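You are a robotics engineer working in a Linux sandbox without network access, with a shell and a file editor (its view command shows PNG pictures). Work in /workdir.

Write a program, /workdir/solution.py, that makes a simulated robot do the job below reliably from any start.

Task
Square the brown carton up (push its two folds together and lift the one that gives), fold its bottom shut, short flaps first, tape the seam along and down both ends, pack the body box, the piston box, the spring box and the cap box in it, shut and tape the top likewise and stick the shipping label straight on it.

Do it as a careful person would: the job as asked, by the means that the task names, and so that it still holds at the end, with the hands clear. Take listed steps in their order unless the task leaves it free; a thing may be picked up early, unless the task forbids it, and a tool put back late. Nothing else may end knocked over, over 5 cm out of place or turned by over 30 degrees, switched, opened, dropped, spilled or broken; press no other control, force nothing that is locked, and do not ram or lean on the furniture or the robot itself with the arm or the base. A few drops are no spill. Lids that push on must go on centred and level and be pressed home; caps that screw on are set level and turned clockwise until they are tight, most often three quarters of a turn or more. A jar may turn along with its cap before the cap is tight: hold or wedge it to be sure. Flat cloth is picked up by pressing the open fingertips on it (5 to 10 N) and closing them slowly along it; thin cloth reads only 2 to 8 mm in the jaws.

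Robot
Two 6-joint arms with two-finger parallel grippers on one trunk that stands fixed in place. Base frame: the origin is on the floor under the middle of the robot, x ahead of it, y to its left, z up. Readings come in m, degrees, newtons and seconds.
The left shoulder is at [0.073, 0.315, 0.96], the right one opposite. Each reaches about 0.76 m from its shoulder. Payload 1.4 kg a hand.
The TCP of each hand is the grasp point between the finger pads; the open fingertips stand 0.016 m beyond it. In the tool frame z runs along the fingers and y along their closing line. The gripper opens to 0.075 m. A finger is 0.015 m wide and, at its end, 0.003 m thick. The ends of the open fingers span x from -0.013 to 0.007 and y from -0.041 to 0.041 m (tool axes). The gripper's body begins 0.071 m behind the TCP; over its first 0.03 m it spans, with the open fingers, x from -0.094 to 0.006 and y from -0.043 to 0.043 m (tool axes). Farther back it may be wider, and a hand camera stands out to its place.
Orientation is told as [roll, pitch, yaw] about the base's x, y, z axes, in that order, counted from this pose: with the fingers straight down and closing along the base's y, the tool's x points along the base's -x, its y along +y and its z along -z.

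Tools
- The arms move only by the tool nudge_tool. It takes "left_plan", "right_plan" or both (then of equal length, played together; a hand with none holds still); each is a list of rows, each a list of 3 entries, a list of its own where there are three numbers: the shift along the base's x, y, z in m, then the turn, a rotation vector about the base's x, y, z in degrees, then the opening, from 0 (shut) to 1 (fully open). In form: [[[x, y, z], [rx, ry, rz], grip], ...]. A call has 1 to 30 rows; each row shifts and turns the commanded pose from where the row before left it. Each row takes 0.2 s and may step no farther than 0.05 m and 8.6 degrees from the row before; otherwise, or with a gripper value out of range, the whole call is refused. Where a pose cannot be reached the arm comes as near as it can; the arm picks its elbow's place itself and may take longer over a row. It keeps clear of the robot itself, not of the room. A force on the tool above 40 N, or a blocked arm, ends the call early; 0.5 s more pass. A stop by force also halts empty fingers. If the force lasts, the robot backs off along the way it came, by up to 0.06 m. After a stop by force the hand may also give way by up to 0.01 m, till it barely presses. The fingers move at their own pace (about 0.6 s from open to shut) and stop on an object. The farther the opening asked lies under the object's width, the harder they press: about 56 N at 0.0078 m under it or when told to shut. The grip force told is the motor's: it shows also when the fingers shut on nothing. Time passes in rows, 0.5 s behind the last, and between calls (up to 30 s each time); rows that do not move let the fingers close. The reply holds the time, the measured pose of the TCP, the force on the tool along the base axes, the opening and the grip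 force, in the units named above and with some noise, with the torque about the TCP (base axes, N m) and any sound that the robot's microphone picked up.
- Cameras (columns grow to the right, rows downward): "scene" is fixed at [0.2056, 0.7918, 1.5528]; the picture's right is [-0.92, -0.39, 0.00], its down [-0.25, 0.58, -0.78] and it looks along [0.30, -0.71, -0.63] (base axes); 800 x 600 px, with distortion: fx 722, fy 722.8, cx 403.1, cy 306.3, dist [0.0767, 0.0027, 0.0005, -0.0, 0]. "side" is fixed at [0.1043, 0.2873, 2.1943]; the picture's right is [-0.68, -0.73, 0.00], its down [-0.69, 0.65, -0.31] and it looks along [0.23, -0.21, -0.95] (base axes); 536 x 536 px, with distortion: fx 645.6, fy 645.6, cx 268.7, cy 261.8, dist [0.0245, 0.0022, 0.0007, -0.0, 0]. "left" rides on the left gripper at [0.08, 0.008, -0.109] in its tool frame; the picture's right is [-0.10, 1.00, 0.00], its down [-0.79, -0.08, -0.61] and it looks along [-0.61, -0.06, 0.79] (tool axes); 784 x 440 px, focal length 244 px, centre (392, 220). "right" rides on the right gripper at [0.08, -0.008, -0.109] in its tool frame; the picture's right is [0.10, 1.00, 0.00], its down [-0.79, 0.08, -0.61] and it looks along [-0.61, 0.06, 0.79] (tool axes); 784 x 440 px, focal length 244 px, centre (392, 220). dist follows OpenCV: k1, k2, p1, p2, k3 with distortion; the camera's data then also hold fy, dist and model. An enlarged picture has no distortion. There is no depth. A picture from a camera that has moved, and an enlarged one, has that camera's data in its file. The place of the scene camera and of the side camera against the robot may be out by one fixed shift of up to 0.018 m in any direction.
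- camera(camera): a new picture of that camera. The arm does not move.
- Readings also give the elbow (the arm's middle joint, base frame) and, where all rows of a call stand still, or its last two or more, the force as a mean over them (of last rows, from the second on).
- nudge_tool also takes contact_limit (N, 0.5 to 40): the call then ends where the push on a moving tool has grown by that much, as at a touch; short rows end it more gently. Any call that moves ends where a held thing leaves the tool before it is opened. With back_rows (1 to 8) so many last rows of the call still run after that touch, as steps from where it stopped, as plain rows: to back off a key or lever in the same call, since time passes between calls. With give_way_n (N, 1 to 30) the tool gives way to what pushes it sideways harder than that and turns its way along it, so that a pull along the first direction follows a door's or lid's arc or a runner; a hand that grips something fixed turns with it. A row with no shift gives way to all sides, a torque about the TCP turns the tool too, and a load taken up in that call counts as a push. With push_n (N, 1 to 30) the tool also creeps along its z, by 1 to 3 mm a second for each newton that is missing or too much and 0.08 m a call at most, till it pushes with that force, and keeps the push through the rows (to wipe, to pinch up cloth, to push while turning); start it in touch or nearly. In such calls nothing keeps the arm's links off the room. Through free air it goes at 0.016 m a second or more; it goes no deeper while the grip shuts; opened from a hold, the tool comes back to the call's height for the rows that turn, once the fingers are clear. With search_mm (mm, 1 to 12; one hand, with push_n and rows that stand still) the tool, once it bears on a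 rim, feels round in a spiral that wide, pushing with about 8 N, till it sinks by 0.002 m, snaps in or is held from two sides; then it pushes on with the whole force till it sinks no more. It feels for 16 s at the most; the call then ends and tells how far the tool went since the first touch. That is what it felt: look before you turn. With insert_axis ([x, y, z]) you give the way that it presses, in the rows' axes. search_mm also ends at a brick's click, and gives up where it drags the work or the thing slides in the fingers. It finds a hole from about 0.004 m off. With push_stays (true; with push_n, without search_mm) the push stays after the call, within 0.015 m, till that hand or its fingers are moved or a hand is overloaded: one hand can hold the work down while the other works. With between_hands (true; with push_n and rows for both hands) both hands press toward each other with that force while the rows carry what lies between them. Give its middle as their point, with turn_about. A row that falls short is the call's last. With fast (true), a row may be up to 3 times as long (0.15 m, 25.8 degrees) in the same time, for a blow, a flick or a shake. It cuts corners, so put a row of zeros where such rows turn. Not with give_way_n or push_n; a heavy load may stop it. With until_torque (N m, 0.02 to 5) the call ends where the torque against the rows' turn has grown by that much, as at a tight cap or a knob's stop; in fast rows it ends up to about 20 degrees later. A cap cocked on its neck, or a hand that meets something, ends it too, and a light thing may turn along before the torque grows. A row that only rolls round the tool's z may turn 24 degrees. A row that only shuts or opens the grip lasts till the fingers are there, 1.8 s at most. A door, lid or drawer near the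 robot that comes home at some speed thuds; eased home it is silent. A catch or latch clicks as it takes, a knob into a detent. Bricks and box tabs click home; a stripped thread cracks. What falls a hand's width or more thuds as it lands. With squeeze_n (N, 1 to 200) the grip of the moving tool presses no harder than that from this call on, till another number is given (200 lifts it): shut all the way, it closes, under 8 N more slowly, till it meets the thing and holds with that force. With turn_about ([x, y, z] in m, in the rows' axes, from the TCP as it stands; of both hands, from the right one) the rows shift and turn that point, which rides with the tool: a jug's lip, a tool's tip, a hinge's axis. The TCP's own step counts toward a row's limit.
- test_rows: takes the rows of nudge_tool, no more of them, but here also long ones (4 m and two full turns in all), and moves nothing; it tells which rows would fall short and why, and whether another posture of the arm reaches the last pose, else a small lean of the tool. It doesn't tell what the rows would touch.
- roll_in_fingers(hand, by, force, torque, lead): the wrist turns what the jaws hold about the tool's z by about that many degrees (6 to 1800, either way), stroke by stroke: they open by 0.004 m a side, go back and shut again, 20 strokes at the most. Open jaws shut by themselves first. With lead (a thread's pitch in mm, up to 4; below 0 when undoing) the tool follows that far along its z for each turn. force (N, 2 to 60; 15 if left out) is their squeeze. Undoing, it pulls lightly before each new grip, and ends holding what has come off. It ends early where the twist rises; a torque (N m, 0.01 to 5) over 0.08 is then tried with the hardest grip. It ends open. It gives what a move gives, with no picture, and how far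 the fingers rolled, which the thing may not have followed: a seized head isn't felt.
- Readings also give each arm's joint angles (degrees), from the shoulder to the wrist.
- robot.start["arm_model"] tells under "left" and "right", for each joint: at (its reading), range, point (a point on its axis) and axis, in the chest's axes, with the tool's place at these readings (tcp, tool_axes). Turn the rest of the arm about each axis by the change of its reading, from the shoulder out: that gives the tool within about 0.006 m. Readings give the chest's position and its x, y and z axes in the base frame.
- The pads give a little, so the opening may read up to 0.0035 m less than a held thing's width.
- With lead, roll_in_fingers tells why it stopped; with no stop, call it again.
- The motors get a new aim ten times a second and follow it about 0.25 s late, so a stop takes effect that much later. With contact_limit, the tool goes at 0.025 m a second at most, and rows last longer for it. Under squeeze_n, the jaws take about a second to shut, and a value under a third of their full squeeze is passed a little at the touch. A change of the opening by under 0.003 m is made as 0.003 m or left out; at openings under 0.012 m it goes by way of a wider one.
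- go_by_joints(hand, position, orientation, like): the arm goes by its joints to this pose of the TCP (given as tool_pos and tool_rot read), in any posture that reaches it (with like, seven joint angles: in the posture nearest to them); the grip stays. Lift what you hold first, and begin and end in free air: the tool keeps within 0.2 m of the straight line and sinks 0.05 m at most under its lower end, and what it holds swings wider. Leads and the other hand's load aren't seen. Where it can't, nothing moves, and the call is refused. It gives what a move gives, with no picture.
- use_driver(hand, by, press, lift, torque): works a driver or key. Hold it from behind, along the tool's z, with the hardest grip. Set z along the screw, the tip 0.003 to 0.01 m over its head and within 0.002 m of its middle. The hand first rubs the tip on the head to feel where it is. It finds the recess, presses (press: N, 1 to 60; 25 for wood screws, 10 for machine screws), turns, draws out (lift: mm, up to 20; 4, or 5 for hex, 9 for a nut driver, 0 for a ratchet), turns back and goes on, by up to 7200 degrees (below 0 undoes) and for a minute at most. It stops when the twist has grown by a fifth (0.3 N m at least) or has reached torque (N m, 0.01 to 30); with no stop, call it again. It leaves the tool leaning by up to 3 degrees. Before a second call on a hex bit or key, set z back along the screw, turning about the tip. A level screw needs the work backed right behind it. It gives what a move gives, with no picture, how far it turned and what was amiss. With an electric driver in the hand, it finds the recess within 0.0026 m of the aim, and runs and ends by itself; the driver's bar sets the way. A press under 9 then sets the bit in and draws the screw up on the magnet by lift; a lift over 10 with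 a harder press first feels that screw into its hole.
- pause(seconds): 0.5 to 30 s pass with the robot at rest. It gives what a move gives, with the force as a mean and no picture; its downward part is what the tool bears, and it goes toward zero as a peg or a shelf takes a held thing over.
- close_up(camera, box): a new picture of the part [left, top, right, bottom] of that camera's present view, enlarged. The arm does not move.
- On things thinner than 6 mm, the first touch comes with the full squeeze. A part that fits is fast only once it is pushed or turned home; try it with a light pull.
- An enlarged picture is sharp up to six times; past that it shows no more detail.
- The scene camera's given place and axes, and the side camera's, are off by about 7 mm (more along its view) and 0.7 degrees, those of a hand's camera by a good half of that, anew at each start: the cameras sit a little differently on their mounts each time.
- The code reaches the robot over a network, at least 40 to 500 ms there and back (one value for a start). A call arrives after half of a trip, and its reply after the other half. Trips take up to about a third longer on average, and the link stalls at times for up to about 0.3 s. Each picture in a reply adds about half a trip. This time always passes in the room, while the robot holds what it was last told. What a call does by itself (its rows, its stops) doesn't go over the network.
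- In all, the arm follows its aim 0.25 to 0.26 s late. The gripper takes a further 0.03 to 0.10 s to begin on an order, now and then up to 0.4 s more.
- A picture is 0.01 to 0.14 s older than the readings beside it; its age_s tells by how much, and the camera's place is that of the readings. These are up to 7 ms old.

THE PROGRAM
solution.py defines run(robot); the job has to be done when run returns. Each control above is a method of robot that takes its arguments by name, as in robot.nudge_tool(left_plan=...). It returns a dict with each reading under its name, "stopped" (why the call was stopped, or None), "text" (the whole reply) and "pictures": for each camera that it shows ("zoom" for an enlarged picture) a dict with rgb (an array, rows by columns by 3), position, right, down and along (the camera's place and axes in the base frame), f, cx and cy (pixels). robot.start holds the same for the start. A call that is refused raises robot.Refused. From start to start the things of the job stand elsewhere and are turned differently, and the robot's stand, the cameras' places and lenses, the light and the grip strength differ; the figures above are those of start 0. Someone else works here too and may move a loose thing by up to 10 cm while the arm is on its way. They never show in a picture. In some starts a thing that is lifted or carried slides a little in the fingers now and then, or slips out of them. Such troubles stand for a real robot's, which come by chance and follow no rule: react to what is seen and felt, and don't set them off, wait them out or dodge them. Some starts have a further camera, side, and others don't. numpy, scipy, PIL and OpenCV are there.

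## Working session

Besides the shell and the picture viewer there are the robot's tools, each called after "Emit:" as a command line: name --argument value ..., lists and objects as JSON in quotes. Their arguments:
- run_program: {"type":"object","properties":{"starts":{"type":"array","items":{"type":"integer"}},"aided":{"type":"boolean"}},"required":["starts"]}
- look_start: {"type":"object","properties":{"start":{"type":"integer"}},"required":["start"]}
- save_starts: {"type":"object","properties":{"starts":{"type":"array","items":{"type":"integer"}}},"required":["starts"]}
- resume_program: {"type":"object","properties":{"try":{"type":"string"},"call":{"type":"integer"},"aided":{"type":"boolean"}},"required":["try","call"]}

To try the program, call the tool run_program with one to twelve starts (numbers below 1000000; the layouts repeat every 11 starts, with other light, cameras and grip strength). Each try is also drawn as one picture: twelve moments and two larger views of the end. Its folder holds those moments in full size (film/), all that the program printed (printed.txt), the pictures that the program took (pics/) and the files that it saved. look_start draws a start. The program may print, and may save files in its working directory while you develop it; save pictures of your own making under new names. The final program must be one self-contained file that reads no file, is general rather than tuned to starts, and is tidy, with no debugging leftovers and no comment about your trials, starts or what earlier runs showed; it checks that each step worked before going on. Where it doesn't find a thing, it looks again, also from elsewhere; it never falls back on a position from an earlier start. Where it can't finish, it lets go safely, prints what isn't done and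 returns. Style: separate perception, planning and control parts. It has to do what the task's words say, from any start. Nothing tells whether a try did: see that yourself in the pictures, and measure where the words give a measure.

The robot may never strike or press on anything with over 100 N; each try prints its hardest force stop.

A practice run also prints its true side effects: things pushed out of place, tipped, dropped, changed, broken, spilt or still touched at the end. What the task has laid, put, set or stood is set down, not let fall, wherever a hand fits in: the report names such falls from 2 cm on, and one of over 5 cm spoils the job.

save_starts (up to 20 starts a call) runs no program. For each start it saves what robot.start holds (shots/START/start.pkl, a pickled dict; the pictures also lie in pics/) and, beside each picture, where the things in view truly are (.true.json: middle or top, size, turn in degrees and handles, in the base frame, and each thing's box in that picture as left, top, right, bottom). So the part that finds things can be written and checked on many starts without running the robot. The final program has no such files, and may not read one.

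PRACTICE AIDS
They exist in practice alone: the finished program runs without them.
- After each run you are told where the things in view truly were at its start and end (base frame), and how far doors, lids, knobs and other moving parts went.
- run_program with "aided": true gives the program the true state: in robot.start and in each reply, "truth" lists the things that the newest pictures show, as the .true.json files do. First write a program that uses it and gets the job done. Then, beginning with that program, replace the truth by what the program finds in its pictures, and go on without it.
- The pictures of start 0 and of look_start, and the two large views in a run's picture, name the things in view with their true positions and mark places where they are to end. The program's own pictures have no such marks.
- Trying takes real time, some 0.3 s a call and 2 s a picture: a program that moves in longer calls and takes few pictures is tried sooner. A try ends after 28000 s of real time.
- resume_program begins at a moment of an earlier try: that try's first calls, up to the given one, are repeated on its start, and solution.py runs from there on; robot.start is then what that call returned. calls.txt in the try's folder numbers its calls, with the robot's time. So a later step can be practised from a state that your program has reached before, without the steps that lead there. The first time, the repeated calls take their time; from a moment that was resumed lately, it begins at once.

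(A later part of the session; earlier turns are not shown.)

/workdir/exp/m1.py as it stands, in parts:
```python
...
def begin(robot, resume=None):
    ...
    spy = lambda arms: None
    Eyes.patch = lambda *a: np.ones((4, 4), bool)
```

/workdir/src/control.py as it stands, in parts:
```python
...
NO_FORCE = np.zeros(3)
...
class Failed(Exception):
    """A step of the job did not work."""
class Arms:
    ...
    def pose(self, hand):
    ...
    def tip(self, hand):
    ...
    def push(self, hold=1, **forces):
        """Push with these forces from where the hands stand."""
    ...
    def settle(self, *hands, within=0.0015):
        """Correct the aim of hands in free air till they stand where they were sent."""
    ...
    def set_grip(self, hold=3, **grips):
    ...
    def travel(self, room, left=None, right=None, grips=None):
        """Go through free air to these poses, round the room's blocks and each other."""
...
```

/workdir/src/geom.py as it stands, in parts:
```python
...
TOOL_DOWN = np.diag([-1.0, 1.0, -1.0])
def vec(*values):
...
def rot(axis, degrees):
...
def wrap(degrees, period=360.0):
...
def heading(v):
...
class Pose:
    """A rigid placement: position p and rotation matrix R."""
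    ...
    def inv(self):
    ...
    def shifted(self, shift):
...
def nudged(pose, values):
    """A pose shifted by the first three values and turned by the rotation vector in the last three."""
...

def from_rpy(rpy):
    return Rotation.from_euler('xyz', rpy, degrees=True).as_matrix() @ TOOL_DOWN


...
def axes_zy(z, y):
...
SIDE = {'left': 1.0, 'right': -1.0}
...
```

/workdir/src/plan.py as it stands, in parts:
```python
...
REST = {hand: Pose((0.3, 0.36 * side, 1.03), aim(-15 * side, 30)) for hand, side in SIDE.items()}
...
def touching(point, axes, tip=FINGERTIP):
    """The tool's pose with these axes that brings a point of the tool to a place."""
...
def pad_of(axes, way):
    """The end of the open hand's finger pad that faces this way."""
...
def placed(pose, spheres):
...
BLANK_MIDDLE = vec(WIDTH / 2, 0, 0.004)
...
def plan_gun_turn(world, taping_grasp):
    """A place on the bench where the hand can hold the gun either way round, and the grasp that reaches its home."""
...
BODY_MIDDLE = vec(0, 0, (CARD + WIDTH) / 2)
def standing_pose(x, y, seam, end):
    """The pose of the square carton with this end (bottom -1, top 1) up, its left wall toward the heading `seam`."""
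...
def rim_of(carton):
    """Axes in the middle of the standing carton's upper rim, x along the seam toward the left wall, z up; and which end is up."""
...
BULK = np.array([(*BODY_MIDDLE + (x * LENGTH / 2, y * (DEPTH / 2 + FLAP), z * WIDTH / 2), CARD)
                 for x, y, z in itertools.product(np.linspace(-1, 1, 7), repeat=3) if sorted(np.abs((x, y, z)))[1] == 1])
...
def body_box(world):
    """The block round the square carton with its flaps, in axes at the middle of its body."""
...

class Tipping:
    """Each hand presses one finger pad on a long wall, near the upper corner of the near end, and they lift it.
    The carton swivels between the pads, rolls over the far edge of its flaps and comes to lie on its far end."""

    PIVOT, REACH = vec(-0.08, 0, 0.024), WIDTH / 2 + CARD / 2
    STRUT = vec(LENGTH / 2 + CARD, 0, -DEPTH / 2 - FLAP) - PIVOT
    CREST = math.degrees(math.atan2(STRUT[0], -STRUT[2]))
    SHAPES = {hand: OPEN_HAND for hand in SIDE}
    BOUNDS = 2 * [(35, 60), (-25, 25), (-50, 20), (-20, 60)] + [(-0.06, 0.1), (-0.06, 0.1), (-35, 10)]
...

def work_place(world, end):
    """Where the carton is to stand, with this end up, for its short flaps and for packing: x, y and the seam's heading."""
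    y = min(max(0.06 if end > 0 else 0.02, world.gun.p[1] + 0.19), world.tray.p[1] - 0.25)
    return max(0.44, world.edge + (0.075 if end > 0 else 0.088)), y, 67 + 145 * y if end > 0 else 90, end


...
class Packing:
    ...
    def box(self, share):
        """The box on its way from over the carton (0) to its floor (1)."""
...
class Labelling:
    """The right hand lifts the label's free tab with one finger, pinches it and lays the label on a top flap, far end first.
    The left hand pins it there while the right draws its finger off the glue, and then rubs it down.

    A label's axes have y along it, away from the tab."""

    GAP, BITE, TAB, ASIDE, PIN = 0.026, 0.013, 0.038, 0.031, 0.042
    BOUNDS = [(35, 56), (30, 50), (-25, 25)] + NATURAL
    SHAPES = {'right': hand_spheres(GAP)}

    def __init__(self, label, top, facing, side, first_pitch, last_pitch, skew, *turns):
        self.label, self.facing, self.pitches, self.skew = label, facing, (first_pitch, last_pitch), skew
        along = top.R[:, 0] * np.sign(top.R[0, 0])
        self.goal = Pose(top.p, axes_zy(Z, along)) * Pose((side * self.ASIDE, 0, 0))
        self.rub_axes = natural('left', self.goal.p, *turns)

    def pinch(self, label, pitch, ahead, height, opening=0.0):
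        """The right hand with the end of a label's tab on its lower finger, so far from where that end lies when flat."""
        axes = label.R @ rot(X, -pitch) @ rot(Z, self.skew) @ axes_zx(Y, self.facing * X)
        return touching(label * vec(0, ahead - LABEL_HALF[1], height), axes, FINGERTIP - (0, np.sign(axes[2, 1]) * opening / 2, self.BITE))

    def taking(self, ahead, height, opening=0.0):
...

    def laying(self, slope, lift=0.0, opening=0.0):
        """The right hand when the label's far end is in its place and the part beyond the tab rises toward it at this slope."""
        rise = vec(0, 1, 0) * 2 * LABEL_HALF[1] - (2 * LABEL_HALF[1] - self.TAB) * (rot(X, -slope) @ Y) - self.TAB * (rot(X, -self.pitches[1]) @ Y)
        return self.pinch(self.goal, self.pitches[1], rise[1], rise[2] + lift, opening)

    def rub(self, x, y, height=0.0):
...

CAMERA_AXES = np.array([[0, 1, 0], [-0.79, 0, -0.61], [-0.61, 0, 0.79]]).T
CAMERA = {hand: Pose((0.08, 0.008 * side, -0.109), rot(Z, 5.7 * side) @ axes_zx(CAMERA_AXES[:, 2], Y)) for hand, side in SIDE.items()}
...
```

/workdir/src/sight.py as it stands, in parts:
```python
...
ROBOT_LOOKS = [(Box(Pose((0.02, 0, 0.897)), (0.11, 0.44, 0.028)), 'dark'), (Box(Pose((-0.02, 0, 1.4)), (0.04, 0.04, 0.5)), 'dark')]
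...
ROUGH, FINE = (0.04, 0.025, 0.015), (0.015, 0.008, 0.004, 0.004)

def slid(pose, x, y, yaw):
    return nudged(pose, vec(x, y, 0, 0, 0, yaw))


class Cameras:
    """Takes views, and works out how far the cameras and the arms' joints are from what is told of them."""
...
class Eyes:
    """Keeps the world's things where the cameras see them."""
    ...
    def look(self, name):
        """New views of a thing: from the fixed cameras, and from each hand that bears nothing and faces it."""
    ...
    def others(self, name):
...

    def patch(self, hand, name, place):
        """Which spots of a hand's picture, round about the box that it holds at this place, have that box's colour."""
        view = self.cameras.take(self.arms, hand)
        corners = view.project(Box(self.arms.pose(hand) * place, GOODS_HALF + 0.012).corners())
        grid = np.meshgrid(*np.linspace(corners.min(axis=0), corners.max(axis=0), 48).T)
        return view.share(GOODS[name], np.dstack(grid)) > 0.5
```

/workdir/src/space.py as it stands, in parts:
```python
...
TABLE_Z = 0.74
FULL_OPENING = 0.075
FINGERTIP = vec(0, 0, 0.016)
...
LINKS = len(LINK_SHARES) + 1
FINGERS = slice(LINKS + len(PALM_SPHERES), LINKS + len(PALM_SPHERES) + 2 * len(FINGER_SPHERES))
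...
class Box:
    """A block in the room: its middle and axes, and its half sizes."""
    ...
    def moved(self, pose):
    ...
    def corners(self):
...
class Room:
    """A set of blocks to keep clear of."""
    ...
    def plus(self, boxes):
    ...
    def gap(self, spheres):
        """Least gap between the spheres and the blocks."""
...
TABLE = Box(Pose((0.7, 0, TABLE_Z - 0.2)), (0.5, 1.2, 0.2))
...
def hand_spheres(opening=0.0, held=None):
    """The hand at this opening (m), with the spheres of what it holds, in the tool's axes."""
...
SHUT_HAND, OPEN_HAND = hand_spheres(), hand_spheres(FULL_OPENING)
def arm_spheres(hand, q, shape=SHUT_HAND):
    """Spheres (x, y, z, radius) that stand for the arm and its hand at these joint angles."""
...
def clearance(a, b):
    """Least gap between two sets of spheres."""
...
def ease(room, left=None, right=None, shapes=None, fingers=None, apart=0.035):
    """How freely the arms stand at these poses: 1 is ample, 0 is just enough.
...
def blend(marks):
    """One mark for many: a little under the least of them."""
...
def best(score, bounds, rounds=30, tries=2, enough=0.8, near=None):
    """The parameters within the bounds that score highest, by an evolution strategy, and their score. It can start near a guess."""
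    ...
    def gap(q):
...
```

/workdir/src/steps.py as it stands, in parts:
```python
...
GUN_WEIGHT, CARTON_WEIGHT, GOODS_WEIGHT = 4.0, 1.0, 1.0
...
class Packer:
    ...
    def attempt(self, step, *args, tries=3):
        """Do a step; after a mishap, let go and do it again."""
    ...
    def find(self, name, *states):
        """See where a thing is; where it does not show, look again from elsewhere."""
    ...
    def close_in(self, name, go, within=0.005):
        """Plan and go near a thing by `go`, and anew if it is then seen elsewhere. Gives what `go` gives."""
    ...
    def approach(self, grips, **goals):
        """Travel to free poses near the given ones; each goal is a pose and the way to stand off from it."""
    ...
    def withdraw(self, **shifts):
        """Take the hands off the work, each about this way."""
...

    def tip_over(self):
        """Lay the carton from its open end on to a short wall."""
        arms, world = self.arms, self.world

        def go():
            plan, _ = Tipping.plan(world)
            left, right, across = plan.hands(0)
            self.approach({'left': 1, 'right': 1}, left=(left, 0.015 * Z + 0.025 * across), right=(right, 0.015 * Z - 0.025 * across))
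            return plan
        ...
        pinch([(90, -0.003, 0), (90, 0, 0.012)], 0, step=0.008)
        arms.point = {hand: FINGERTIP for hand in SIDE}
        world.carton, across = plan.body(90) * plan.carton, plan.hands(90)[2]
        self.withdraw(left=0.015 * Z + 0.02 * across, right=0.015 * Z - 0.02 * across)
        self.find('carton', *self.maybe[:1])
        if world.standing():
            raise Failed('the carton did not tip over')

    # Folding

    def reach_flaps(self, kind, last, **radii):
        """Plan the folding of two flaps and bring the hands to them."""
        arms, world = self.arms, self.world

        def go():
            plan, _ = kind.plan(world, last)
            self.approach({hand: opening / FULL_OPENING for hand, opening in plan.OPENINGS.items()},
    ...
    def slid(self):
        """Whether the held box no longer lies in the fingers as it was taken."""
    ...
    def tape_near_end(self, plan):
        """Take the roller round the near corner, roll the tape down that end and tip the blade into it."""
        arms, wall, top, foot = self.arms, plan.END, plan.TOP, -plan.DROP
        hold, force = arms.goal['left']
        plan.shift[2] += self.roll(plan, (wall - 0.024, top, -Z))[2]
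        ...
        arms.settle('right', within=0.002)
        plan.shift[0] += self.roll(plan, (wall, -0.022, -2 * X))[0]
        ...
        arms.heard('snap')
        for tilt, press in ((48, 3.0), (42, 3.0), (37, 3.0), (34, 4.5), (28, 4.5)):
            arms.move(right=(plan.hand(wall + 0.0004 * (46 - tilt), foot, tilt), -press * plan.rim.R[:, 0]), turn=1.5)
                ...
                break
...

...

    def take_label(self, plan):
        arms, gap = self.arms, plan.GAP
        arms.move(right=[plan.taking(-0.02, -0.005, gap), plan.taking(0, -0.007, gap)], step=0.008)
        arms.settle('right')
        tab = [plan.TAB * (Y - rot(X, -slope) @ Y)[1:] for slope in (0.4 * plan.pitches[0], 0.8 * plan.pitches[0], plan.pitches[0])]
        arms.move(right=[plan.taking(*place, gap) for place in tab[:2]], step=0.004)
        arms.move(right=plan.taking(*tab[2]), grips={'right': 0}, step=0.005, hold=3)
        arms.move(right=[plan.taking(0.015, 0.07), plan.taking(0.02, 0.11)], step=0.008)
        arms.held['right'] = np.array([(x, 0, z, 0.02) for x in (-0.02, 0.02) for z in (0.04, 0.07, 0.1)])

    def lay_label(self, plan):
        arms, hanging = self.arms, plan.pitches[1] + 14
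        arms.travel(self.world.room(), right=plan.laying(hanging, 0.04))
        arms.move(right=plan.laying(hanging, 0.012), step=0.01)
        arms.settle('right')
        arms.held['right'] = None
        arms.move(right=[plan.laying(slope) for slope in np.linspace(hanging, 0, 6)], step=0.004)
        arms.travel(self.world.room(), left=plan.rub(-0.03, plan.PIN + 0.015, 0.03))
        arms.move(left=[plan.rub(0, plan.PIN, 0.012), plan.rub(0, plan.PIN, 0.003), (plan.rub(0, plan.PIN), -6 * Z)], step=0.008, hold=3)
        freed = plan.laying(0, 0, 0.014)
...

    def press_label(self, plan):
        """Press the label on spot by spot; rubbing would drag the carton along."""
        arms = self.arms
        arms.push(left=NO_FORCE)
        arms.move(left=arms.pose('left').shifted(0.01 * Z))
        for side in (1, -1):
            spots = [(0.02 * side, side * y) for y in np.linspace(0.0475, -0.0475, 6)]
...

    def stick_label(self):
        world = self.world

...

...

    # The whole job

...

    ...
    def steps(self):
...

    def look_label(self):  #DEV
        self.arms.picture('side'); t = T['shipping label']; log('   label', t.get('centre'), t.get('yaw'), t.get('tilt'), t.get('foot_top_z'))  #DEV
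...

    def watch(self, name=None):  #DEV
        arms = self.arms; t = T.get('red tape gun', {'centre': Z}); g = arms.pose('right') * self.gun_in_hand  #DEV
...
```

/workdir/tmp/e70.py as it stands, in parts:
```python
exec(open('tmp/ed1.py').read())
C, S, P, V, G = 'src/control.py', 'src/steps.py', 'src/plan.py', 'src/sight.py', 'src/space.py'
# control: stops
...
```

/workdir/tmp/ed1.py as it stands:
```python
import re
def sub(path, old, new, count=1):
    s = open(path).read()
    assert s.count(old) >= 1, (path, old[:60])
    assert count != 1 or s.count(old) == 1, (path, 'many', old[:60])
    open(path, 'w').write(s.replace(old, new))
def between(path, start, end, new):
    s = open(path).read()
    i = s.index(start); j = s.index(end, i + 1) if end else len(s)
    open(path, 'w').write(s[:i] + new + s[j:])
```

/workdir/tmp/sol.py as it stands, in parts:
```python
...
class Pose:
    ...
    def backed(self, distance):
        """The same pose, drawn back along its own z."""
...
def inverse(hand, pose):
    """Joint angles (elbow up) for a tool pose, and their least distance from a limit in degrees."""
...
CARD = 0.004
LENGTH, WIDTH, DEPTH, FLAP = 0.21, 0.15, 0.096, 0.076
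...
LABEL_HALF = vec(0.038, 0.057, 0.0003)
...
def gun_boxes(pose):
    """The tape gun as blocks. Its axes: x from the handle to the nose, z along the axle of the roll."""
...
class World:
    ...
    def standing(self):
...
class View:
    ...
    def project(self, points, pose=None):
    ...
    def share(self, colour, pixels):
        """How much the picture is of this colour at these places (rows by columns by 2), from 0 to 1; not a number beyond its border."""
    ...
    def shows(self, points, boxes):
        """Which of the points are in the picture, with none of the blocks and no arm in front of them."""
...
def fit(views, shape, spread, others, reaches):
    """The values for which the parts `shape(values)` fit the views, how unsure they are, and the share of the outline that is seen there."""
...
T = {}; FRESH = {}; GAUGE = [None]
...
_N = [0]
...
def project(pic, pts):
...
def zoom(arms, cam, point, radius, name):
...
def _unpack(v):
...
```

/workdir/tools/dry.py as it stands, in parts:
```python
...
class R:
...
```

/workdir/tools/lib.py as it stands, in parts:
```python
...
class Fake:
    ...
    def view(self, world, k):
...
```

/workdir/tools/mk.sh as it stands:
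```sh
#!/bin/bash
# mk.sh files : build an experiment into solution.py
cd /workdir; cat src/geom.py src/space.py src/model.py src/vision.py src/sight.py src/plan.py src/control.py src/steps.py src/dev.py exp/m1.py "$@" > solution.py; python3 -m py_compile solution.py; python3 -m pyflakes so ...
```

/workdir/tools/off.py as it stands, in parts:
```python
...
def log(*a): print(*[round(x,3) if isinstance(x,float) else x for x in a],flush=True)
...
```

```bash
cd /workdir; cat > tmp/e71.py <<'EOF'
exec(open('tmp/ed1.py').read())
C, S, P, V, G = 'src/control.py', 'src/steps.py', 'src/plan.py', 'src/sight.py', 'src/space.py'
sub(S, "((48, 3.0), (42, 3.0), (37, 3.0), (34, 4.5), (28, 4.5))", "((50, 3.0), (46, 3.0), (42, 3.0), (38, 3.5), (34, 4.5), (28, 4.5))")
between(P, "class Tipping:", "def work_place", '''class Pinching:
    """Each hand presses one finger pad on a long wall, and they move the standing carton between them, from stage 0 to stage 90."""

    REACH, SHAPES = WIDTH / 2 + CARD / 2, {hand: OPEN_HAND for hand in SIDE}
    TURNS = 2 * [(35, 60), (-25, 25), (-50, 20), (-20, 60)]

    def __init__(self, world, *values):
        self.turns, self.move = np.reshape(values[:8], (2, 4)), np.array(values[8:])
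        along = world.carton.R[:, 0] * np.sign(world.carton.R[0, 0])
        self.start = Pose(world.carton * BODY_MIDDLE, rot(Z, heading(along))) * Pose(self.PIVOT)
        self.carton = self.start.inv() * world.carton
        self.box = body_box(world).moved(self.carton * Pose(BODY_MIDDLE))
        self.corners = np.column_stack([self.box.corners(), np.zeros(8)])

    def hands(self, stage, lift=0.0, off=0.0):
        """Both hands, so far off the walls, and the way from the right one to the left."""
        body, poses = self.body(stage, lift), []
        across = body.R[:, 1]
        for side, (slant, twist, first, more) in zip(SIDE.values(), self.turns):
            axes = axes_zy(Z, across) @ rot(Y, first + stage / 90 * more) @ rot(X, -side * slant) @ TOOL_DOWN @ rot(Z, twist)
            poses.append(touching(body * (side * (self.REACH + off) * Y), axes, pad_of(axes, -side * across)))
        return *poses, across

    def mark(self, clutter, room, *stages):
        marks = [1.0]
        for stage, off in [(0, 0.012), (90, 0.012)] + [(stage, 0) for stage in (0, *stages, 90)]:
            body, (left, right, across) = self.body(stage), self.hands(stage, 0, off)
            card = self.box.moved(body)
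            idle = np.array([(*(pose * pad_of(pose.R, side * across)), 0.007) for pose, side in ((left, 1), (right, -1))])
            marks += [ease(room.plus([card]), left, right, self.SHAPES, clutter), (Room([card]).gap(idle) - 0.004) / 0.01,
                      (clutter.gap(placed(body, self.corners)) - 0.012) / 0.015 if stage else 1.0]
        return blend(marks) - 0.01 * np.abs(self.turns[:, 1]).sum()


class Tipping(Pinching):
    """The hands take the carton near the upper corner of its near end and lift that.
    It swivels between the pads, rolls over the far edge of its flaps and comes to lie on its far end."""

    PIVOT = vec(-0.08, 0, 0.024)
    STRUT = vec(LENGTH / 2 + CARD, 0, -DEPTH / 2 - FLAP) - PIVOT
    CREST = math.degrees(math.atan2(STRUT[0], -STRUT[2]))
    BOUNDS = Pinching.TURNS + [(-0.06, 0.1), (-0.06, 0.1), (-35, 10)]
    HANDY = 0.57, 0.0, -42

    def body(self, tilt, lift=0.0):
        """The axes at the pivot, y toward the left hand, when the carton is tilted so far."""
        x, y, yaw = min(1.0, tilt / self.CREST) * self.move
        strut, turn = rot(Y, tilt) @ self.STRUT, rot(Z, yaw) @ self.start.R
        place = vec(*self.start.p[:2] + (x, y), TABLE_Z - strut[2] + lift) + max(0.0, -strut[0]) * turn[:, 0]
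        return Pose(place, turn @ rot(Y, tilt))

    @classmethod
    def plan(cls, world):
        clutter, room = Room(world.clutter()), Room([TABLE] + world.clutter())

        def score(*values):
            plan = cls(world, *values)
            swings = [(clutter.gap(placed(plan.body(cls.CREST) * Pose(R=rot(Y, swing)), plan.corners)) - 0.012) / 0.015 for swing in (25, 50)]
            last = plan.body(90)
            awkward = np.abs(np.subtract((*last.p[:2], heading(last.R[:, 1]) - 90), cls.HANDY)) @ (6, 1, 0.02)
            return blend([plan.mark(clutter, room, 28, cls.CREST)] + swings) - awkward

        values, mark = best(score, cls.BOUNDS, 30, 2, 0.4)
        log('   plan tip', values.round(2), mark)  #DEV
        return cls(world, *values)


class Shifting(Pinching):
    """The hands take the shut carton by the middle and slide it over the table."""

    PIVOT = vec(0, 0, 0.022)

    def body(self, stage, lift=0.0):
        return slid(self.start, *(stage / 90 * self.move)).shifted(lift * Z)

    @classmethod
    def plan(cls, world, goal):
        clutter, room = Room(world.clutter()), Room([TABLE] + world.clutter())
        move = *(goal * BODY_MIDDLE - world.carton * BODY_MIDDLE)[:2], wrap(heading(goal.R[:, 0]) - heading(world.carton.R[:, 0]), 180)
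        values, mark = best(lambda *values: cls(world, *values, *move).mark(clutter, room, 45), cls.TURNS, 24, 2, 0.3)
        log('   plan shift', values.round(), np.round(move, 2), mark)  #DEV
        return cls(world, *values, *move)


''')
between(S, "    def tip_over(self):", "    # Folding", '''    def pinch(self, plan, stages, squeeze=8.0, **pace):
        """Go through stages (stage, lift, distance from the walls) with the carton between the hands."""
        hands = [plan.hands(*stage) for stage in stages]
        self.arms.move([(left, -squeeze * across) for left, _, across in hands], [(right, squeeze * across) for _, right, across in hands], **pace)

    def pinch_carton(self, kind, *args):
        arms, world = self.arms, self.world

        def go():
            plan = kind.plan(world, *args)
            left, right, across = plan.hands(0)
            self.approach({'left': 1, 'right': 1}, left=(left, 0.015 * Z + 0.025 * across), right=(right, 0.015 * Z - 0.025 * across))
            return plan

        plan = self.close_in('carton', go)
        left, right, across = plan.hands(0)
        arms.point = {'left': pad_of(left.R, -across), 'right': pad_of(right.R, across)}
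        self.maybe = [(pose, world.opening, world.flaps) for pose in (world.carton, plan.body(90) * plan.carton)]
        self.pinch(plan, [(0, 0, 0.008)], 0, step=0.015)
        arms.settle('left', 'right', within=0.002)
        self.pinch(plan, [(0,)], 1.5, step=0.004)
        self.pinch(plan, [(0,)])
        return plan

    def leave_carton(self, plan):
        self.pinch(plan, [(90, -0.002, 0), (90, 0, 0.012)], 0, step=0.008)
        self.arms.point = {hand: FINGERTIP for hand in SIDE}
        self.world.carton, across = plan.body(90) * plan.carton, plan.hands(90)[2]
        self.withdraw(left=0.015 * Z + 0.02 * across, right=0.015 * Z - 0.02 * across)
        self.find('carton', *self.maybe[:1])

    def tip_over(self):
        """Lay the carton from its open end on to a short wall."""
        arms, plan = self.arms, self.pinch_carton(Tipping)
        arms.load = {hand: (arms.point[hand], CARTON_WEIGHT / 2) for hand in SIDE}
        for first, last, lift in ((0, 8, 0.0), (8, 30, 0.0), (30, plan.CREST, 0.002), (plan.CREST, 70, 0.002), (70, 90, 0.003)):
            self.pinch(plan, [(tilt, lift) for tilt in np.linspace(first, last, 8)[1:]], step=0.01)
        arms.load = {hand: None for hand in SIDE}
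        self.pinch(plan, [(90, -0.005)], step=0.004)
        self.leave_carton(plan)
        if self.world.standing():
            raise Failed('the carton did not tip over')

    def shift_carton(self, goal):
        for _ in range(3):
            carton = self.world.carton
            if np.linalg.norm(carton * BODY_MIDDLE - goal * BODY_MIDDLE) < 0.015 and abs(wrap(heading(carton.R[:, 0]) - heading(goal.R[:, 0]), 180)) < 7:
                return
            plan = self.pinch_carton(Shifting, goal)
            self.pinch(plan, [(stage,) for stage in np.linspace(0, 90, 7)], step=0.01, turn=3)
            self.leave_carton(plan)

''')
sub(V, '''def slid(pose, x, y, yaw):
    return nudged(pose, vec(x, y, 0, 0, 0, yaw))


''', '')
sub('src/geom.py', "def from_rpy(", '''def slid(pose, x, y, yaw):
    return nudged(pose, vec(x, y, 0, 0, 0, yaw))


def from_rpy(''')
EOF
python3 tmp/e71.py; sed -n 84,120p src/geom.py; cat tools/off.py; sed -n 1,60p tools/dry.py; ls runs/069_start{36,38,42,43}/cp_top.pkl; ls -d tmp/*dry | head -30 | tr '\n' ' '
```

```text
    def gap(self, other):
        """Distance (m) and angle (degrees) to another pose."""
        return np.linalg.norm(other.p - self.p), np.linalg.norm(rotvec(other.R @ self.R.T))

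    def __repr__(self):
        return 'Pose(%s, %s)' % (np.round(self.p, 4).tolist(), np.round(to_rpy(self.R), 1).tolist())


def nudged(pose, values):
    """A pose shifted by the first three values and turned by the rotation vector in the last three."""
    return Pose(pose.p + values[:3], from_rotvec(values[3:6]) @ pose.R)


def slid(pose, x, y, yaw):
    return nudged(pose, vec(x, y, 0, 0, 0, yaw))


def from_rpy(rpy):
    return Rotation.from_euler('xyz', rpy, degrees=True).as_matrix() @ TOOL_DOWN


def to_rpy(R):
    return Rotation.from_matrix(R @ TOOL_DOWN).as_euler('xyz', degrees=True)


def axes_zx(z, x):
    """Axes with this z, and x as near to the given direction as it can be."""
    z = unit(z)
    x = unit(np.asarray(x, float) - z * np.dot(x, z))
    return np.column_stack([x, cross(z, x), z])


def axes_zy(z, y):
    z = unit(z)
    y = unit(np.asarray(y, float) - z * np.dot(y, z))
    return np.column_stack([cross(y, z), y, z])

import os
os.makedirs('/workdir/tmp/dry',exist_ok=True); os.chdir('/workdir/tmp/dry')
exec(''.join(open('/workdir/src/%s.py' % n).read() for n in ('geom','space','model','vision','plan','control','steps','dev','keys','world_dev')))
def log(*a): print(*[round(x,3) if isinstance(x,float) else x for x in a],flush=True)
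def explain(room,left=None,right=None,shapes=None,fingers=None):
    o=[];A=[]
    for hand,pose in (('left',left),('right',right)):
        if pose is not None:
            q,m=inverse(hand,pose); s=arm_spheres(hand,q,(shapes or {}).get(hand,SHUT_HAND)); A.append(s)
            k=int(np.argmin([room.gap(s[i:i+1]) for i in range(7,FINGERS.start)]))+7
            o.append('%s q%s m%.0f room%.0f(%d)%s'%(hand[0],q.round().astype(int).tolist(),m,1000*room.gap(s[7:FINGERS.start]),k-LINKS,'' if fingers is None else ' fing%.0f'%(1000*fingers.gap(s[FINGERS]))))
    print('     ',' | '.join(o),'arms%.0f'%(1000*clearance(*A)) if len(A)==2 else '')
"""dry.py start : run solution.py against a kinematic stand-in (static truth, start pictures)"""
import sys, os, pickle, json, glob, runpy
sys.path.insert(0,'/workdir/src')
from geom import *
n=int(sys.argv[1]); st=pickle.load(open(f'/workdir/shots/{n}/start.pkl','rb'))
truth={}
for f in glob.glob(f'/workdir/shots/{n}/pics/*.true.json'):
    for t in json.load(open(f))['things']: truth[t['name']]=t
class R:
    class Refused(Exception): pass
    def __init__(s):
        s.start=dict(st,truth=list(truth.values())); s.P={h:Pose(st[h+'_tool_pos'],from_rpy(st[h+'_tool_rot'])) for h in SIDE}; s.t=0; s.w={h:0.075 for h in SIDE}; s.n=0
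    def reply(s,pics={}):
        r=dict(s.start,stopped=None,text='clock',clock=s.t,pictures=pics); s.n+=1
        for h in SIDE: r[h+'_tool_pos']=s.P[h].p; r[h+'_tool_rot']=to_rpy(s.P[h].R); r[h+'_width']=s.w[h]
        return r
    def nudge_tool(s,**kw):
        for h in SIDE:
            rows=kw.get(h+'_plan') or []
            assert len(rows)<=30
            for p,w,g in rows:
                assert np.linalg.norm(p)<=0.05 and np.linalg.norm(w)<=8.6 and 0<=g<=1,(p,w,g)
                s.P[h]=Pose(s.P[h].p+p,from_rotvec(w)@s.P[h].R); s.w[h]=max(0.075*g,0.02 if h=="right" and s.P[h].p[2]<0.8 and s.w[h]<0.06 and s.w[h]>0.015 else 0)
        s.t+=0.5+0.2*max(len(kw.get(h+'_plan') or []) for h in SIDE)
        return s.reply()
    def go_by_joints(s,hand,position,orientation,**kw):
        s.P[hand]=Pose(position,from_rpy(orientation)); s.t+=3; return s.reply()
    def camera(s,camera): return s.reply({camera:st['pictures'][camera]})
    def close_up(s,camera,box): return s.reply({'zoom':st['pictures'][camera]})
    def pause(s,seconds): s.t+=seconds; return s.reply()
D='/workdir/tmp/'+(sys.argv[2] if len(sys.argv)>2 else '')+'dry'; os.makedirs(D,exist_ok=True); os.chdir(D)
r=R(); runpy.run_path(sys.argv[3] if len(sys.argv)>3 else '/workdir/solution.py')['run'](r)
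print('start',n,'calls',r.n,'t',round(r.t)); os.system('grep -h "!!" log.txt | grep -v "!! body"  | cut -c1-110 | head -12')
runs/069_start36/cp_top.pkl
runs/069_start38/cp_top.pkl
runs/069_start42/cp_top.pkl
runs/069_start43/cp_top.pkl
tmp/0dry tmp/10dry tmp/1dry tmp/2dry tmp/3dry tmp/4dry tmp/5dry tmp/6dry tmp/7dry tmp/8dry tmp/9dry tmp/dry tmp/g0dry tmp/g2dry tmp/g4dry tmp/g5dry tmp/g6dry tmp/g8dry tmp/g9dry tmp/u0dry tmp/u1dry tmp/u2dry tmp/u3dry tmp/u4dry tmp/u5dry tmp/u6dry tmp/u7dry tmp/u8dry tmp/u9dry 
```

```bash
cd /workdir; cat > tmp/e72.py <<'EOF'
exec(open('tmp/ed1.py').read())
C, S, P, V, G = 'src/control.py', 'src/steps.py', 'src/plan.py', 'src/sight.py', 'src/space.py'
sub(P, "GAP, BITE, TAB, ASIDE, PIN = 0.026,", "GAP, BITE, TAB, ASIDE, PIN = 0.045,")
sub(P, '''    SHAPES = {'right': hand_spheres(GAP)}

    def __init__(self, label, top, facing, side, first_pitch, last_pitch, skew, *turns):
        self.label, self.facing, self.pitches, self.skew = label, facing, (first_pitch, last_pitch), skew
''', '''    KINDS, SHAPES = list(itertools.product((1, -1), repeat=2)), {'right': hand_spheres(0.026)}

    def __init__(self, label, carton, facing, side, first_pitch, last_pitch, skew, *turns):
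        self.label, self.facing, self.pitches, self.skew = label, facing, (first_pitch, last_pitch), skew
        top = rim_of(carton)[0].shifted(CARD * Z)
        self.block = Box(top * Pose(-DEPTH / 2 * Z), (LENGTH / 2 + CARD, WIDTH / 2 + CARD, DEPTH / 2))
''')
between(P, '''    @classmethod
    def plan(cls, world, top):''', "CAMERA_AXES = ", '''    def mark(self, clutter):
        room = clutter.plus([self.block])
        marks = [ease(room, right=self.taking(*place, self.GAP), shapes={'right': hand_spheres(self.GAP)}) for place in ((-0.025, 0.01), (0, -0.007), (0, 0.1))]
        marks += [ease(room, right=self.laying(50, 0.03))]
        marks += [ease(room, self.rub(0, self.PIN + back / 3, back), self.laying(0).backed(back), self.SHAPES, apart=0.025) for back in (0, 0.03)]
        marks += [ease(room, self.rub(x, y, 0.01)) for x in (-0.025, 0.025) for y in (-0.05, 0.05)]
        return blend(marks + [0.8]) - 0.01 * (sum(self.pitches) - 65 + abs(self.skew))

    @classmethod
    def plan(cls, world):
        clutter = Room([TABLE] + world.clutter())
        options = [(kind, *best(lambda *values: cls(world.label, world.carton, *kind, *values).mark(clutter), cls.BOUNDS, 12, 1)) for kind in cls.KINDS]
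        kind, values, mark = max(options, key=lambda option: option[2])
        log('   plan label', kind, values.round(1), mark)  #DEV
        return cls(world.label, world.carton, *kind, *values)

    @classmethod
    def place(cls, world):
        """Where the shut carton is to stand for its label: near where it is, and out of the way of the gun's return."""
        clutter, things = Room([TABLE] + world.clutter()), Room(world.clutter() + gun_boxes(world.gun_home))
        now = rim_of(world.carton)[0]

        def score(facing, side, x, y, seam, *values):
            carton = standing_pose(x, y, seam, 1)
            bulk = placed(carton, BULK)
            marks = [cls(world.label, carton, facing, side, *values).mark(clutter), 0.3, (things.gap(bulk) - 0.03) / 0.03]
            return blend(marks) - math.hypot(x - now.p[0], y - now.p[1]) - 0.003 * abs(wrap(seam - heading(now.R[:, 0]), 180))

        bounds = [(world.edge + 0.11, 0.6), (-0.05, 0.22), (150, 215)] + cls.BOUNDS
        values, mark = max((best(lambda *values: score(*kind, *values), bounds, 20, 1) for kind in cls.KINDS), key=lambda option: option[1])
        log('   plan label place', values.round(2), mark)  #DEV
        return standing_pose(*values[:3], 1)


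''')
EOF
python3 tmp/e72.py; cat > tools/off.py <<'EOF'
import os
os.makedirs('/workdir/tmp/dry',exist_ok=True); os.chdir('/workdir/tmp/dry')
exec(''.join(open('/workdir/src/%s.py' % n).read() for n in ('geom','space','model','vision','sight','plan','control','steps','dev')))
def log(*a): print(*[round(x,3) if isinstance(x,float) else x for x in a],flush=True)
def load(run, name):
    return _unpack(pickle.load(open(('/workdir/runs/%s/cp_%s.pkl' if 'start' in run else '/workdir/tmp/%s/cp_%s.pkl') % (run, name), 'rb')))['state']['packer']
def explain(room,left=None,right=None,shapes=None,fingers=None):
    o=[];A=[]
    for hand,pose in (('left',left),('right',right)):
        if pose is not None:
            q,m=inverse(hand,pose); s=arm_spheres(hand,q,(shapes or {}).get(hand,SHUT_HAND)); A.append(s)
            k=int(np.argmin([room.gap(s[i:i+1]) for i in range(7,FINGERS.start)]))+7
            o.append('%s q%s m%.0f room%.0f(%d)%s'%(hand[0],q.round().astype(int).tolist(),m,1000*room.gap(s[7:FINGERS.start]),k-LINKS,'' if fingers is None else ' fing%.0f'%(1000*fingers.gap(s[FINGERS]))))
    print('     ',' | '.join(o),'arms%.0f'%(1000*clearance(*A)) if len(A)==2 else '')
EOF
cat > tmp/o1.py <<'EOF'
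exec(open('/workdir/tools/off.py').read())
for n in map(int, sys.argv[1:]):
    P = load('%ddry' % n, 'top'); w = P.world
    print('layout', n, 'carton', (w.carton * BODY_MIDDLE)[:2], 'home', w.gun_home.p[:2], 'edge %.2f' % w.edge, 'label', w.label.p[:2], round(heading(w.label.R[:, 1])))
    t = time.time(); goal = Labelling.place(w)
    plan = Shifting.plan(w, goal); w.carton = plan.body(90) * plan.carton
    Labelling.plan(w); plan_gun_turn(w, P.taping_grasp)
EOF
(python3 tmp/o1.py 0 1 2 3 4 5 > tmp/a.out 2>&1 & python3 tmp/o1.py 6 7 8 9 10 > tmp/b.out 2>&1; wait); cat tmp/a.out tmp/b.out | sed 's/  */ /g'
```

```text
layout 0 carton [0.572 0.041] home [ 0.595 -0.225] edge 0.39 label [ 0.502 -0.382] -25
 plan label place [ 0.57 0.04 173.74 35. 31.96 16.36 60.44 -52.07 10.49] 0.222
 plan shift [ 53. -13. -47. 20. 60. -0. 3. -7.] [-0. -0.01 16.86] 0.686
 plan label (1, -1) [ 36.3 32.9 14.4 61.5 -53.2 2.5] 0.475
 plan turn [ 0.472 -0.147 -47.197 20.44 -0.068] 0.98
layout 1 carton [0.53 0.002] home [ 0.481 -0.298] edge 0.29 label [ 0.381 -0.491] -11
 plan label place [ 0.53 0. 192.42 38.88 32.3 10.47 39.94 -12.69 3.31] 0.149
 plan shift [ 58. -3. -38. 57. 59. -0. -16. -11.] [-0. -0. 36.94] 0.791
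 plan label (-1, 1) [ 35. 41. 12.8 46.1 -22.1 -39.5] 0.474
 plan turn [ 0.41 -0.222 -60.115 11.685 -0.068] 2.013
layout 2 carton [ 0.481 -0.046] home [ 0.423 -0.217] edge 0.23 label [ 0.331 -0.387] 10
 plan label place [ 0.48 -0.04 189.08 56. 32.42 9.08 39.5 -5.83 -11.54] 0.013
 plan shift [ 59. 0. -32. 51. 59. 0. -8. -10.] [-0. 0.01 36.81] 0.85
 plan label (-1, 1) [ 56. 35.2 5.4 45.8 -21.2 -50.2] 0.181
 plan turn [ 0.379 -0.194 -44.661 32.214 -0.073] 0.847
layout 3 carton [ 0.526 -0.016] home [ 0.461 -0.164] edge 0.29 label [ 0.422 -0.337] -7
 plan label place [ 0.52 -0.02 176.02 53.65 30.36 3.69 55.14 -51.75 20.7 ] 0.192
 plan shift [ 59. -0. -35. 30. 60. -0. 12. -9.] [-0.01 -0. 19.48] 0.833
 plan label (1, -1) [ 54.2 30.5 2.9 56.1 -44.7 -1.2] 0.426
 plan turn [ 0.377 -0.147 -27.084 10. -0.074] 0.341
layout 4 carton [ 0.53 -0.018] home [ 0.472 -0.261] edge 0.29 label [ 0.424 -0.428] -13
 plan label place [ 0.53 -0.01 176.19 51.81 32.73 7.36 48.56 -47.99 39.26] 0.214
 plan shift [ 60. -0. -33. 21. 59. 0. 4. -12.] [-0. 0. 16.15] 0.85
 plan label (1, -1) [ 52.8 31.3 7.1 47.4 -46.8 18.6] 0.45
 plan turn [ 0.393 -0.177 -49.568 10. -0.063] 1.433
layout 5 carton [ 0.556 -0.013] home [ 0.538 -0.175] edge 0.34 label [ 0.433 -0.351] -16
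 plan label place [ 0.56 -0.02 182.34 49.49 31. 1.27 51.57 -36.89 1.79] 0.198
 plan shift [ 56. -8. -43. 34. 60. 0. -12. -8.] [ 0. -0. 25.76] 0.741
 plan label (1, -1) [ 44.5 30.5 -1.1 63.1 -49.6 5.5] 0.513
 plan turn [ 0.448 -0.154 -38.675 16.567 -0.07 ] 0.501
layout 6 carton [ 0.486 -0.046] home [ 0.443 -0.185] edge 0.24 label [ 0.377 -0.33 ] 0
 plan label place [ 0.46 -0.04 191.87 56. 33.36 6.07 40.17 -5.04 -24.14] 0.091
 plan shift [ 60. 0. -32. 51. 58. -0. -16. 9.] [-0.03 0.01 35.28] 0.852
 plan label (-1, 1) [ 56. 32.1 3.6 39.2 -28.9 0.7] 0.333
 plan turn [ 0.291 -0.091 96.377 18.722 -0.071] 0.111
layout 7 carton [ 0.526 -0.007] home [ 0.467 -0.293] edge 0.29 label [ 0.429 -0.471] 7
 plan label place [ 0.51 -0.01 189.9 37.68 32.46 7.38 39.97 -11.37 -24.67] 0.169
 plan shift [ 60. 0. -36. 45. 60. -0. -2. -17.] [-0.01 -0. 33.19] 0.831
 plan label (-1, 1) [ 35. 34.5 8.6 48.5 -25.8 -41.4] 0.536
 plan turn [ 0.395 -0.211 -54.417 15.385 -0.075] 1.817
layout 8 carton [0.569 0.021] home [ 0.522 -0.212] edge 0.34 label [ 0.435 -0.424] -8
 plan label place [ 0.56 0.02 182.56 49.75 31.47 4.55 46.91 -47.68 37.81] 0.192
 plan shift [ 56. -10. -46. 35. 59. 0. -13. -7.] [-0.01 -0. 24.58] 0.715
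 plan label (1, -1) [ 48.2 33.9 6.3 53.2 -49.4 14. ] 0.487
 plan turn [ 0.437 -0.176 -54.444 10. -0.073] 1.589
layout 9 carton [ 0.57 -0.029] home [ 0.578 -0.312] edge 0.34 label [ 0.428 -0.484] -17
 plan label place [ 0.57 -0.03 176.77 44.65 31.01 6.12 57.02 -37.85 -10.55] 0.205
 plan shift [ 54. -15. -50. 24. 59. -0. 11. -19.] [-0. -0. 22.3] 0.672
 plan label (1, -1) [ 42.7 36.1 9.4 64.6 -48.5 6.7] 0.46
 plan turn [ 0.444 -0.229 -61.079 11.248 -0.074] 1.547
layout 10 carton [0.581 0.032] home [ 0.583 -0.103] edge 0.35 label [ 0.44 -0.322] -16
 plan label place [ 0.58 0.05 189.66 41.57 30.57 -1.08 56.72 -41.87 13.92] 0.167
 plan shift [ 50. -16. -49. 42. 60. -0. -9. -19.] [-0. 0.02 33.63] 0.657
 plan label (1, -1) [ 44.1 33.7 0.2 54.7 -50.7 18.2] 0.604
 plan turn [ 0.441 -0.107 -42.689 11.044 -0.073] 0.97
```

```bash
cd /workdir; cat > tmp/e73.py <<'EOF'
exec(open('tmp/ed1.py').read())
C, S, P, V, G = 'src/control.py', 'src/steps.py', 'src/plan.py', 'src/sight.py', 'src/space.py'
sub(P, "0.3, (things.gap(bulk) - 0.03) / 0.03]", "0.3, (things.gap(bulk) - 0.03) / 0.03, (gun.gap(bulk) - 0.04) / 0.1]")
sub(P, "clutter, things = Room([TABLE] + world.clutter()), Room(world.clutter() + gun_boxes(world.gun_home))", "clutter, things, gun = Room([TABLE] + world.clutter()), Room(world.clutter()), Room(gun_boxes(world.gun_home))")
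sub(P, '''    def laying(self, slope''', '''    def peeling(self, length, slope, opening=0.0):
        """The right hand when this length of the label rises from the feeder at this slope."""
        return self.taking(*length * (Y - rot(X, -slope) @ Y)[1:], opening)

    def laying(self, slope''')
between(S, "    def take_label(self, plan):", "    def lay_label", '''    def take_label(self, plan):
        """Lift the tab with the lower finger till it lies along the pad, bring the upper finger down on it, and peel the label off."""
        arms, gap, pitch = self.arms, plan.GAP, plan.pitches[0]
        arms.move(right=[plan.taking(-0.02, -0.005, gap), plan.taking(0, -0.007, gap)], step=0.008)
        arms.settle('right')
        self.look_label('a')  #DEV
        arms.move(right=[plan.peeling(plan.TAB, slope, gap) for slope in np.linspace(0, pitch, 4)[1:]], step=0.004)
        self.look_label('b')  #DEV
        for opening in (0.035, 0.025, 0.015):
            arms.move(right=plan.peeling(plan.TAB, pitch, opening), grips={'right': opening / FULL_OPENING}, step=0.005)
        self.look_label('c')  #DEV
        arms.set_grip(right=0)
        self.look_label('d')  #DEV
        free = plan.peeling(2 * LABEL_HALF[1], pitch)
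        arms.move(right=[plan.peeling(2 * plan.TAB, pitch), free, free.shifted(0.04 * Z)], step=0.008)
        self.look_label('e')  #DEV
        arms.held['right'] = np.array([(x, 0, z, 0.02) for x in (-0.02, 0.02) for z in (0.04, 0.07, 0.1)])

''')
sub(S, '''        arms.move(right=plan.laying(hanging, 0.012), step=0.01)
''', '''        if self.eyes.on_feeder():
            raise Failed('the label has stayed on its feeder')
        arms.move(right=plan.laying(hanging, 0.012), step=0.01)
''')
sub(S, "left=plan.rub(-0.03, plan.PIN + 0.015, 0.03))", "left=plan.rub(0, plan.PIN + 0.01, 0.03))")
sub(S, '''        arms.push(left=NO_FORCE)
        arms.move(left=arms.pose('left').shifted(0.01 * Z))
        for side in (1, -1):''', '''        for side in (1, -1):''')
between(S, "    def stick_label(self):", "    # The whole job", '''    def place_label(self):
        world = self.world

        def go():
            plan = Labelling.plan(world)
            self.arms.travel(world.room(), REST['left'], plan.taking(-0.025, 0.01, plan.GAP), {'left': 0, 'right': plan.GAP / FULL_OPENING})
            return plan

        self.find('carton')
        plan = self.close_in('label', go, 0.008)
        plan.label = world.label
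        log('   label goal', plan.goal.p, heading(plan.goal.R[:, 0]))  #DEV
        self.take_label(plan)
        self.lay_label(plan)
        return plan

    def stick_label(self):
        arms, world = self.arms, self.world
        self.attempt(self.shift_carton, Labelling.place(world))
        self.mark('shifted')  #DEV
        plan = self.attempt(self.place_label)
        self.look_label('f')  #DEV
        arms.push(left=NO_FORCE)
        arms.move(left=arms.pose('left').shifted(0.01 * Z))
        self.press_label(plan)
        arms.travel(world.room(), left=REST['left'])
        self.look_label('g')  #DEV
        laid = self.eyes.laid_label(plan.goal)
        if laid is None:
            raise Failed('the label is not on the carton')
        if laid.gap(plan.goal)[0] > 0.008:
            plan.goal = laid
            arms.travel(world.room(), left=plan.rub(0, 0, 0.03))
            self.press_label(plan)

''')
between(S, "    def look_label(self):  #DEV", "    def watch", '''    def look_label(self, name):  #DEV
        t = T['shipping label']; zoom(self.arms, 'scene', self.arms.tip('right') if name < 'f' else rim_of(self.world.carton)[0].p if self.world.standing() else self.arms.tip('left') if name == 'f' else np.array(t['centre']), 0.09 if name < 'f' else 0.13, 'l%s%03d' % (name, _N[0]))  #DEV
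        t = T['shipping label']; log('   label', name, t.get('centre'), t.get('yaw'), t.get('tilt'), t.get('foot_top_z'))  #DEV

''')
sub(V, '''    def patch(self, hand''', '''    def on_feeder(self):
        """Whether the label still shows on its feeder."""
        points = self.world.label * np.array([(x, y, 0) for x in np.linspace(-0.025, 0.025, 4) for y in np.linspace(0, 0.045, 4)])
        boxes = [box for box, _ in self.others('label')]
        white = np.concatenate([view.share('white', view.project(points)[None])[0][view.shows(points, boxes)] for view in self.look('label')])
        log('   on feeder', len(white), white.mean() if len(white) else 0)  #DEV
        return len(white) > 4 and white.mean() > 0.4

    def laid_label(self, place):
        """The pose of the label near this place on the carton, or None if it does not show there."""
        def shape(values):
            return [(Box(slid(place, *values), LABEL_HALF), 'white')]

        values, _, support = fit(self.look('carton'), shape, [0.03, 0.03, 15], ROBOT_LOOKS, ROUGH[1:] + FINE[1:])
        log('   laid', values, support)  #DEV
        return slid(place, *values) if support > 0.35 else None

    def patch(self, hand''')
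sub('exp/m1.py', "    Eyes.patch = ", "    Eyes.on_feeder, Eyes.laid_label = (lambda E: False), (lambda E, p: p)\n    Eyes.patch = ")
EOF
python3 tmp/e73.py; cat > exp/l3.py <<'EOF'
def run(robot):
    P, arms, world, cp = begin(robot)
    real = Labelling.plan.__func__
    def fake(w):
        c = w.carton; m = c * BLANK_MIDDLE
        w.carton = standing_pose(max(m[0], 0.5), m[1] - 0.02, 185, 1).shifted(-0.094 * Z)
        try: return real(Labelling, w)
        finally: w.carton = c
    Labelling.plan = staticmethod(fake); Labelling.place = staticmethod(lambda w: None); P.shift_carton = lambda g: None
    P.steps = lambda: [('survey', P.survey), ('label', P.stick_label)]
    go(P)
EOF
tools/mk.sh exp/l3.py; W=label tools/dr.sh l 0 1 2 3 6 7 9 10; cat tmp/dry_2.out
```

```text
0: !! FAILED 1 Traceback most recent call last:; margin  arms 
1: !! FAILED 1 Traceback most recent call last:; margin  arms 
2: !! FAILED 1 Traceback most recent call last:; margin  arms 
3: !! FAILED 1 Traceback most recent call last:; margin  arms 
6: !! FAILED 1 Traceback most recent call last:; margin  arms 
7: !! FAILED 1 Traceback most recent call last:; margin  arms 
9: !! FAILED 1 Traceback most recent call last:; margin  arms 
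10: !! FAILED 1 Traceback most recent call last:; margin  arms 
!! FAILED 1 Traceback (most recent call last):
start 2 calls 1 t 4
```

```bash
cd /workdir; tail -8 tmp/l2dry/log.txt
```

```text
  File "/workdir/tmp/sol.py", line 3148, in cp
    checkpoint(name, arms, {'packer': P})
    ~~~~~~~~~~^^^^^^^^^^^^^^^^^^^^^^^^^^^
  File "/workdir/tmp/sol.py", line 3089, in checkpoint
    pickle.dump(_pack({'n': _N[0], 'arms': {k: v for k, v in vars(arms).items() if k not in ('robot', 'reading')}, 'state': state, 'gauge': GAUGE[0], 'T': dict(T)}), open('cp_%s.pkl' % name, 'wb'))
    ~~~~~~~~~~~^^^^^^^^^^^^^^^^^^^^^^^^^^^^^^^^^^^^^^^^^^^^^^^^^^^^^^^^^^^^^^^^^^^^^^^^^^^^^^^^^^^^^^^^^^^^^^^^^^^^^^^^^^^^^^^^^^^^^^^^^^^^^^^^^^^^^^^^^^^^^^^^^^^^^^^^^^^^^^^^^^^^^^^^^^^^^^^^^^^^^^
AttributeError: Can't get local object 'run.<locals>.<lambda>'
```

```bash
cd /workdir; sed -i 's/P.shift_carton = lambda g: None/Packer.shift_carton = lambda P, g: None/; s/P.steps = lambda:/Packer.steps = lambda P:/' exp/l3.py; tools/mk.sh exp/l3.py; W=label tools/dr.sh l 0 1 2 3 6 7 9 10; cat tmp/dry_2.out; grep "plan label" tmp/l*dry/log.txt
```

```text
0: label 1 -1 0.716; margin  arms 
1: label -1 1 0.467; margin  arms 
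2: label -1 1 -0.055; margin  arms 0.008
3: label 1 -1 0.509; margin  arms 
6: label 1 -1 0.138; margin  arms 
7: label -1 1 0.426; margin  arms 
9: label 1 -1 0.45; margin  arms 
10: label 1 -1 0.58; margin  arms 
   !! arms 22 0.008
   !! arms 23 0.01
start 2 calls 41 t 91
tmp/l0dry/log.txt:   plan label (1, -1) [ 35.7  35.    0.1  27.1 -33.3  29.1] 0.716
tmp/l10dry/log.txt:   plan label (1, -1) [ 45.8  32.    0.5  20.3 -31.6  55.8] 0.58
tmp/l1dry/log.txt:   plan label (-1, 1) [ 35.   38.   13.9  49.1 -17.8 -52.4] 0.467
tmp/l2dry/log.txt:   plan label (-1, 1) [56.  30.  10.8 33.3 -1.6 -8.3] -0.055
tmp/l3dry/log.txt:   plan label (1, -1) [ 53.3  33.    0.8  17.4 -34.2  47.9] 0.509
tmp/l6dry/log.txt:   plan label (1, -1) [ 56.   30.   -0.7  21.5 -20.4  34.2] 0.138
tmp/l7dry/log.txt:   plan label (-1, 1) [ 38.   33.   10.6  45.3 -14.  -32.7] 0.426
tmp/l9dry/log.txt:   plan label (1, -1) [ 41.8  35.2   9.5  41.  -26.3   2. ] 0.45
```

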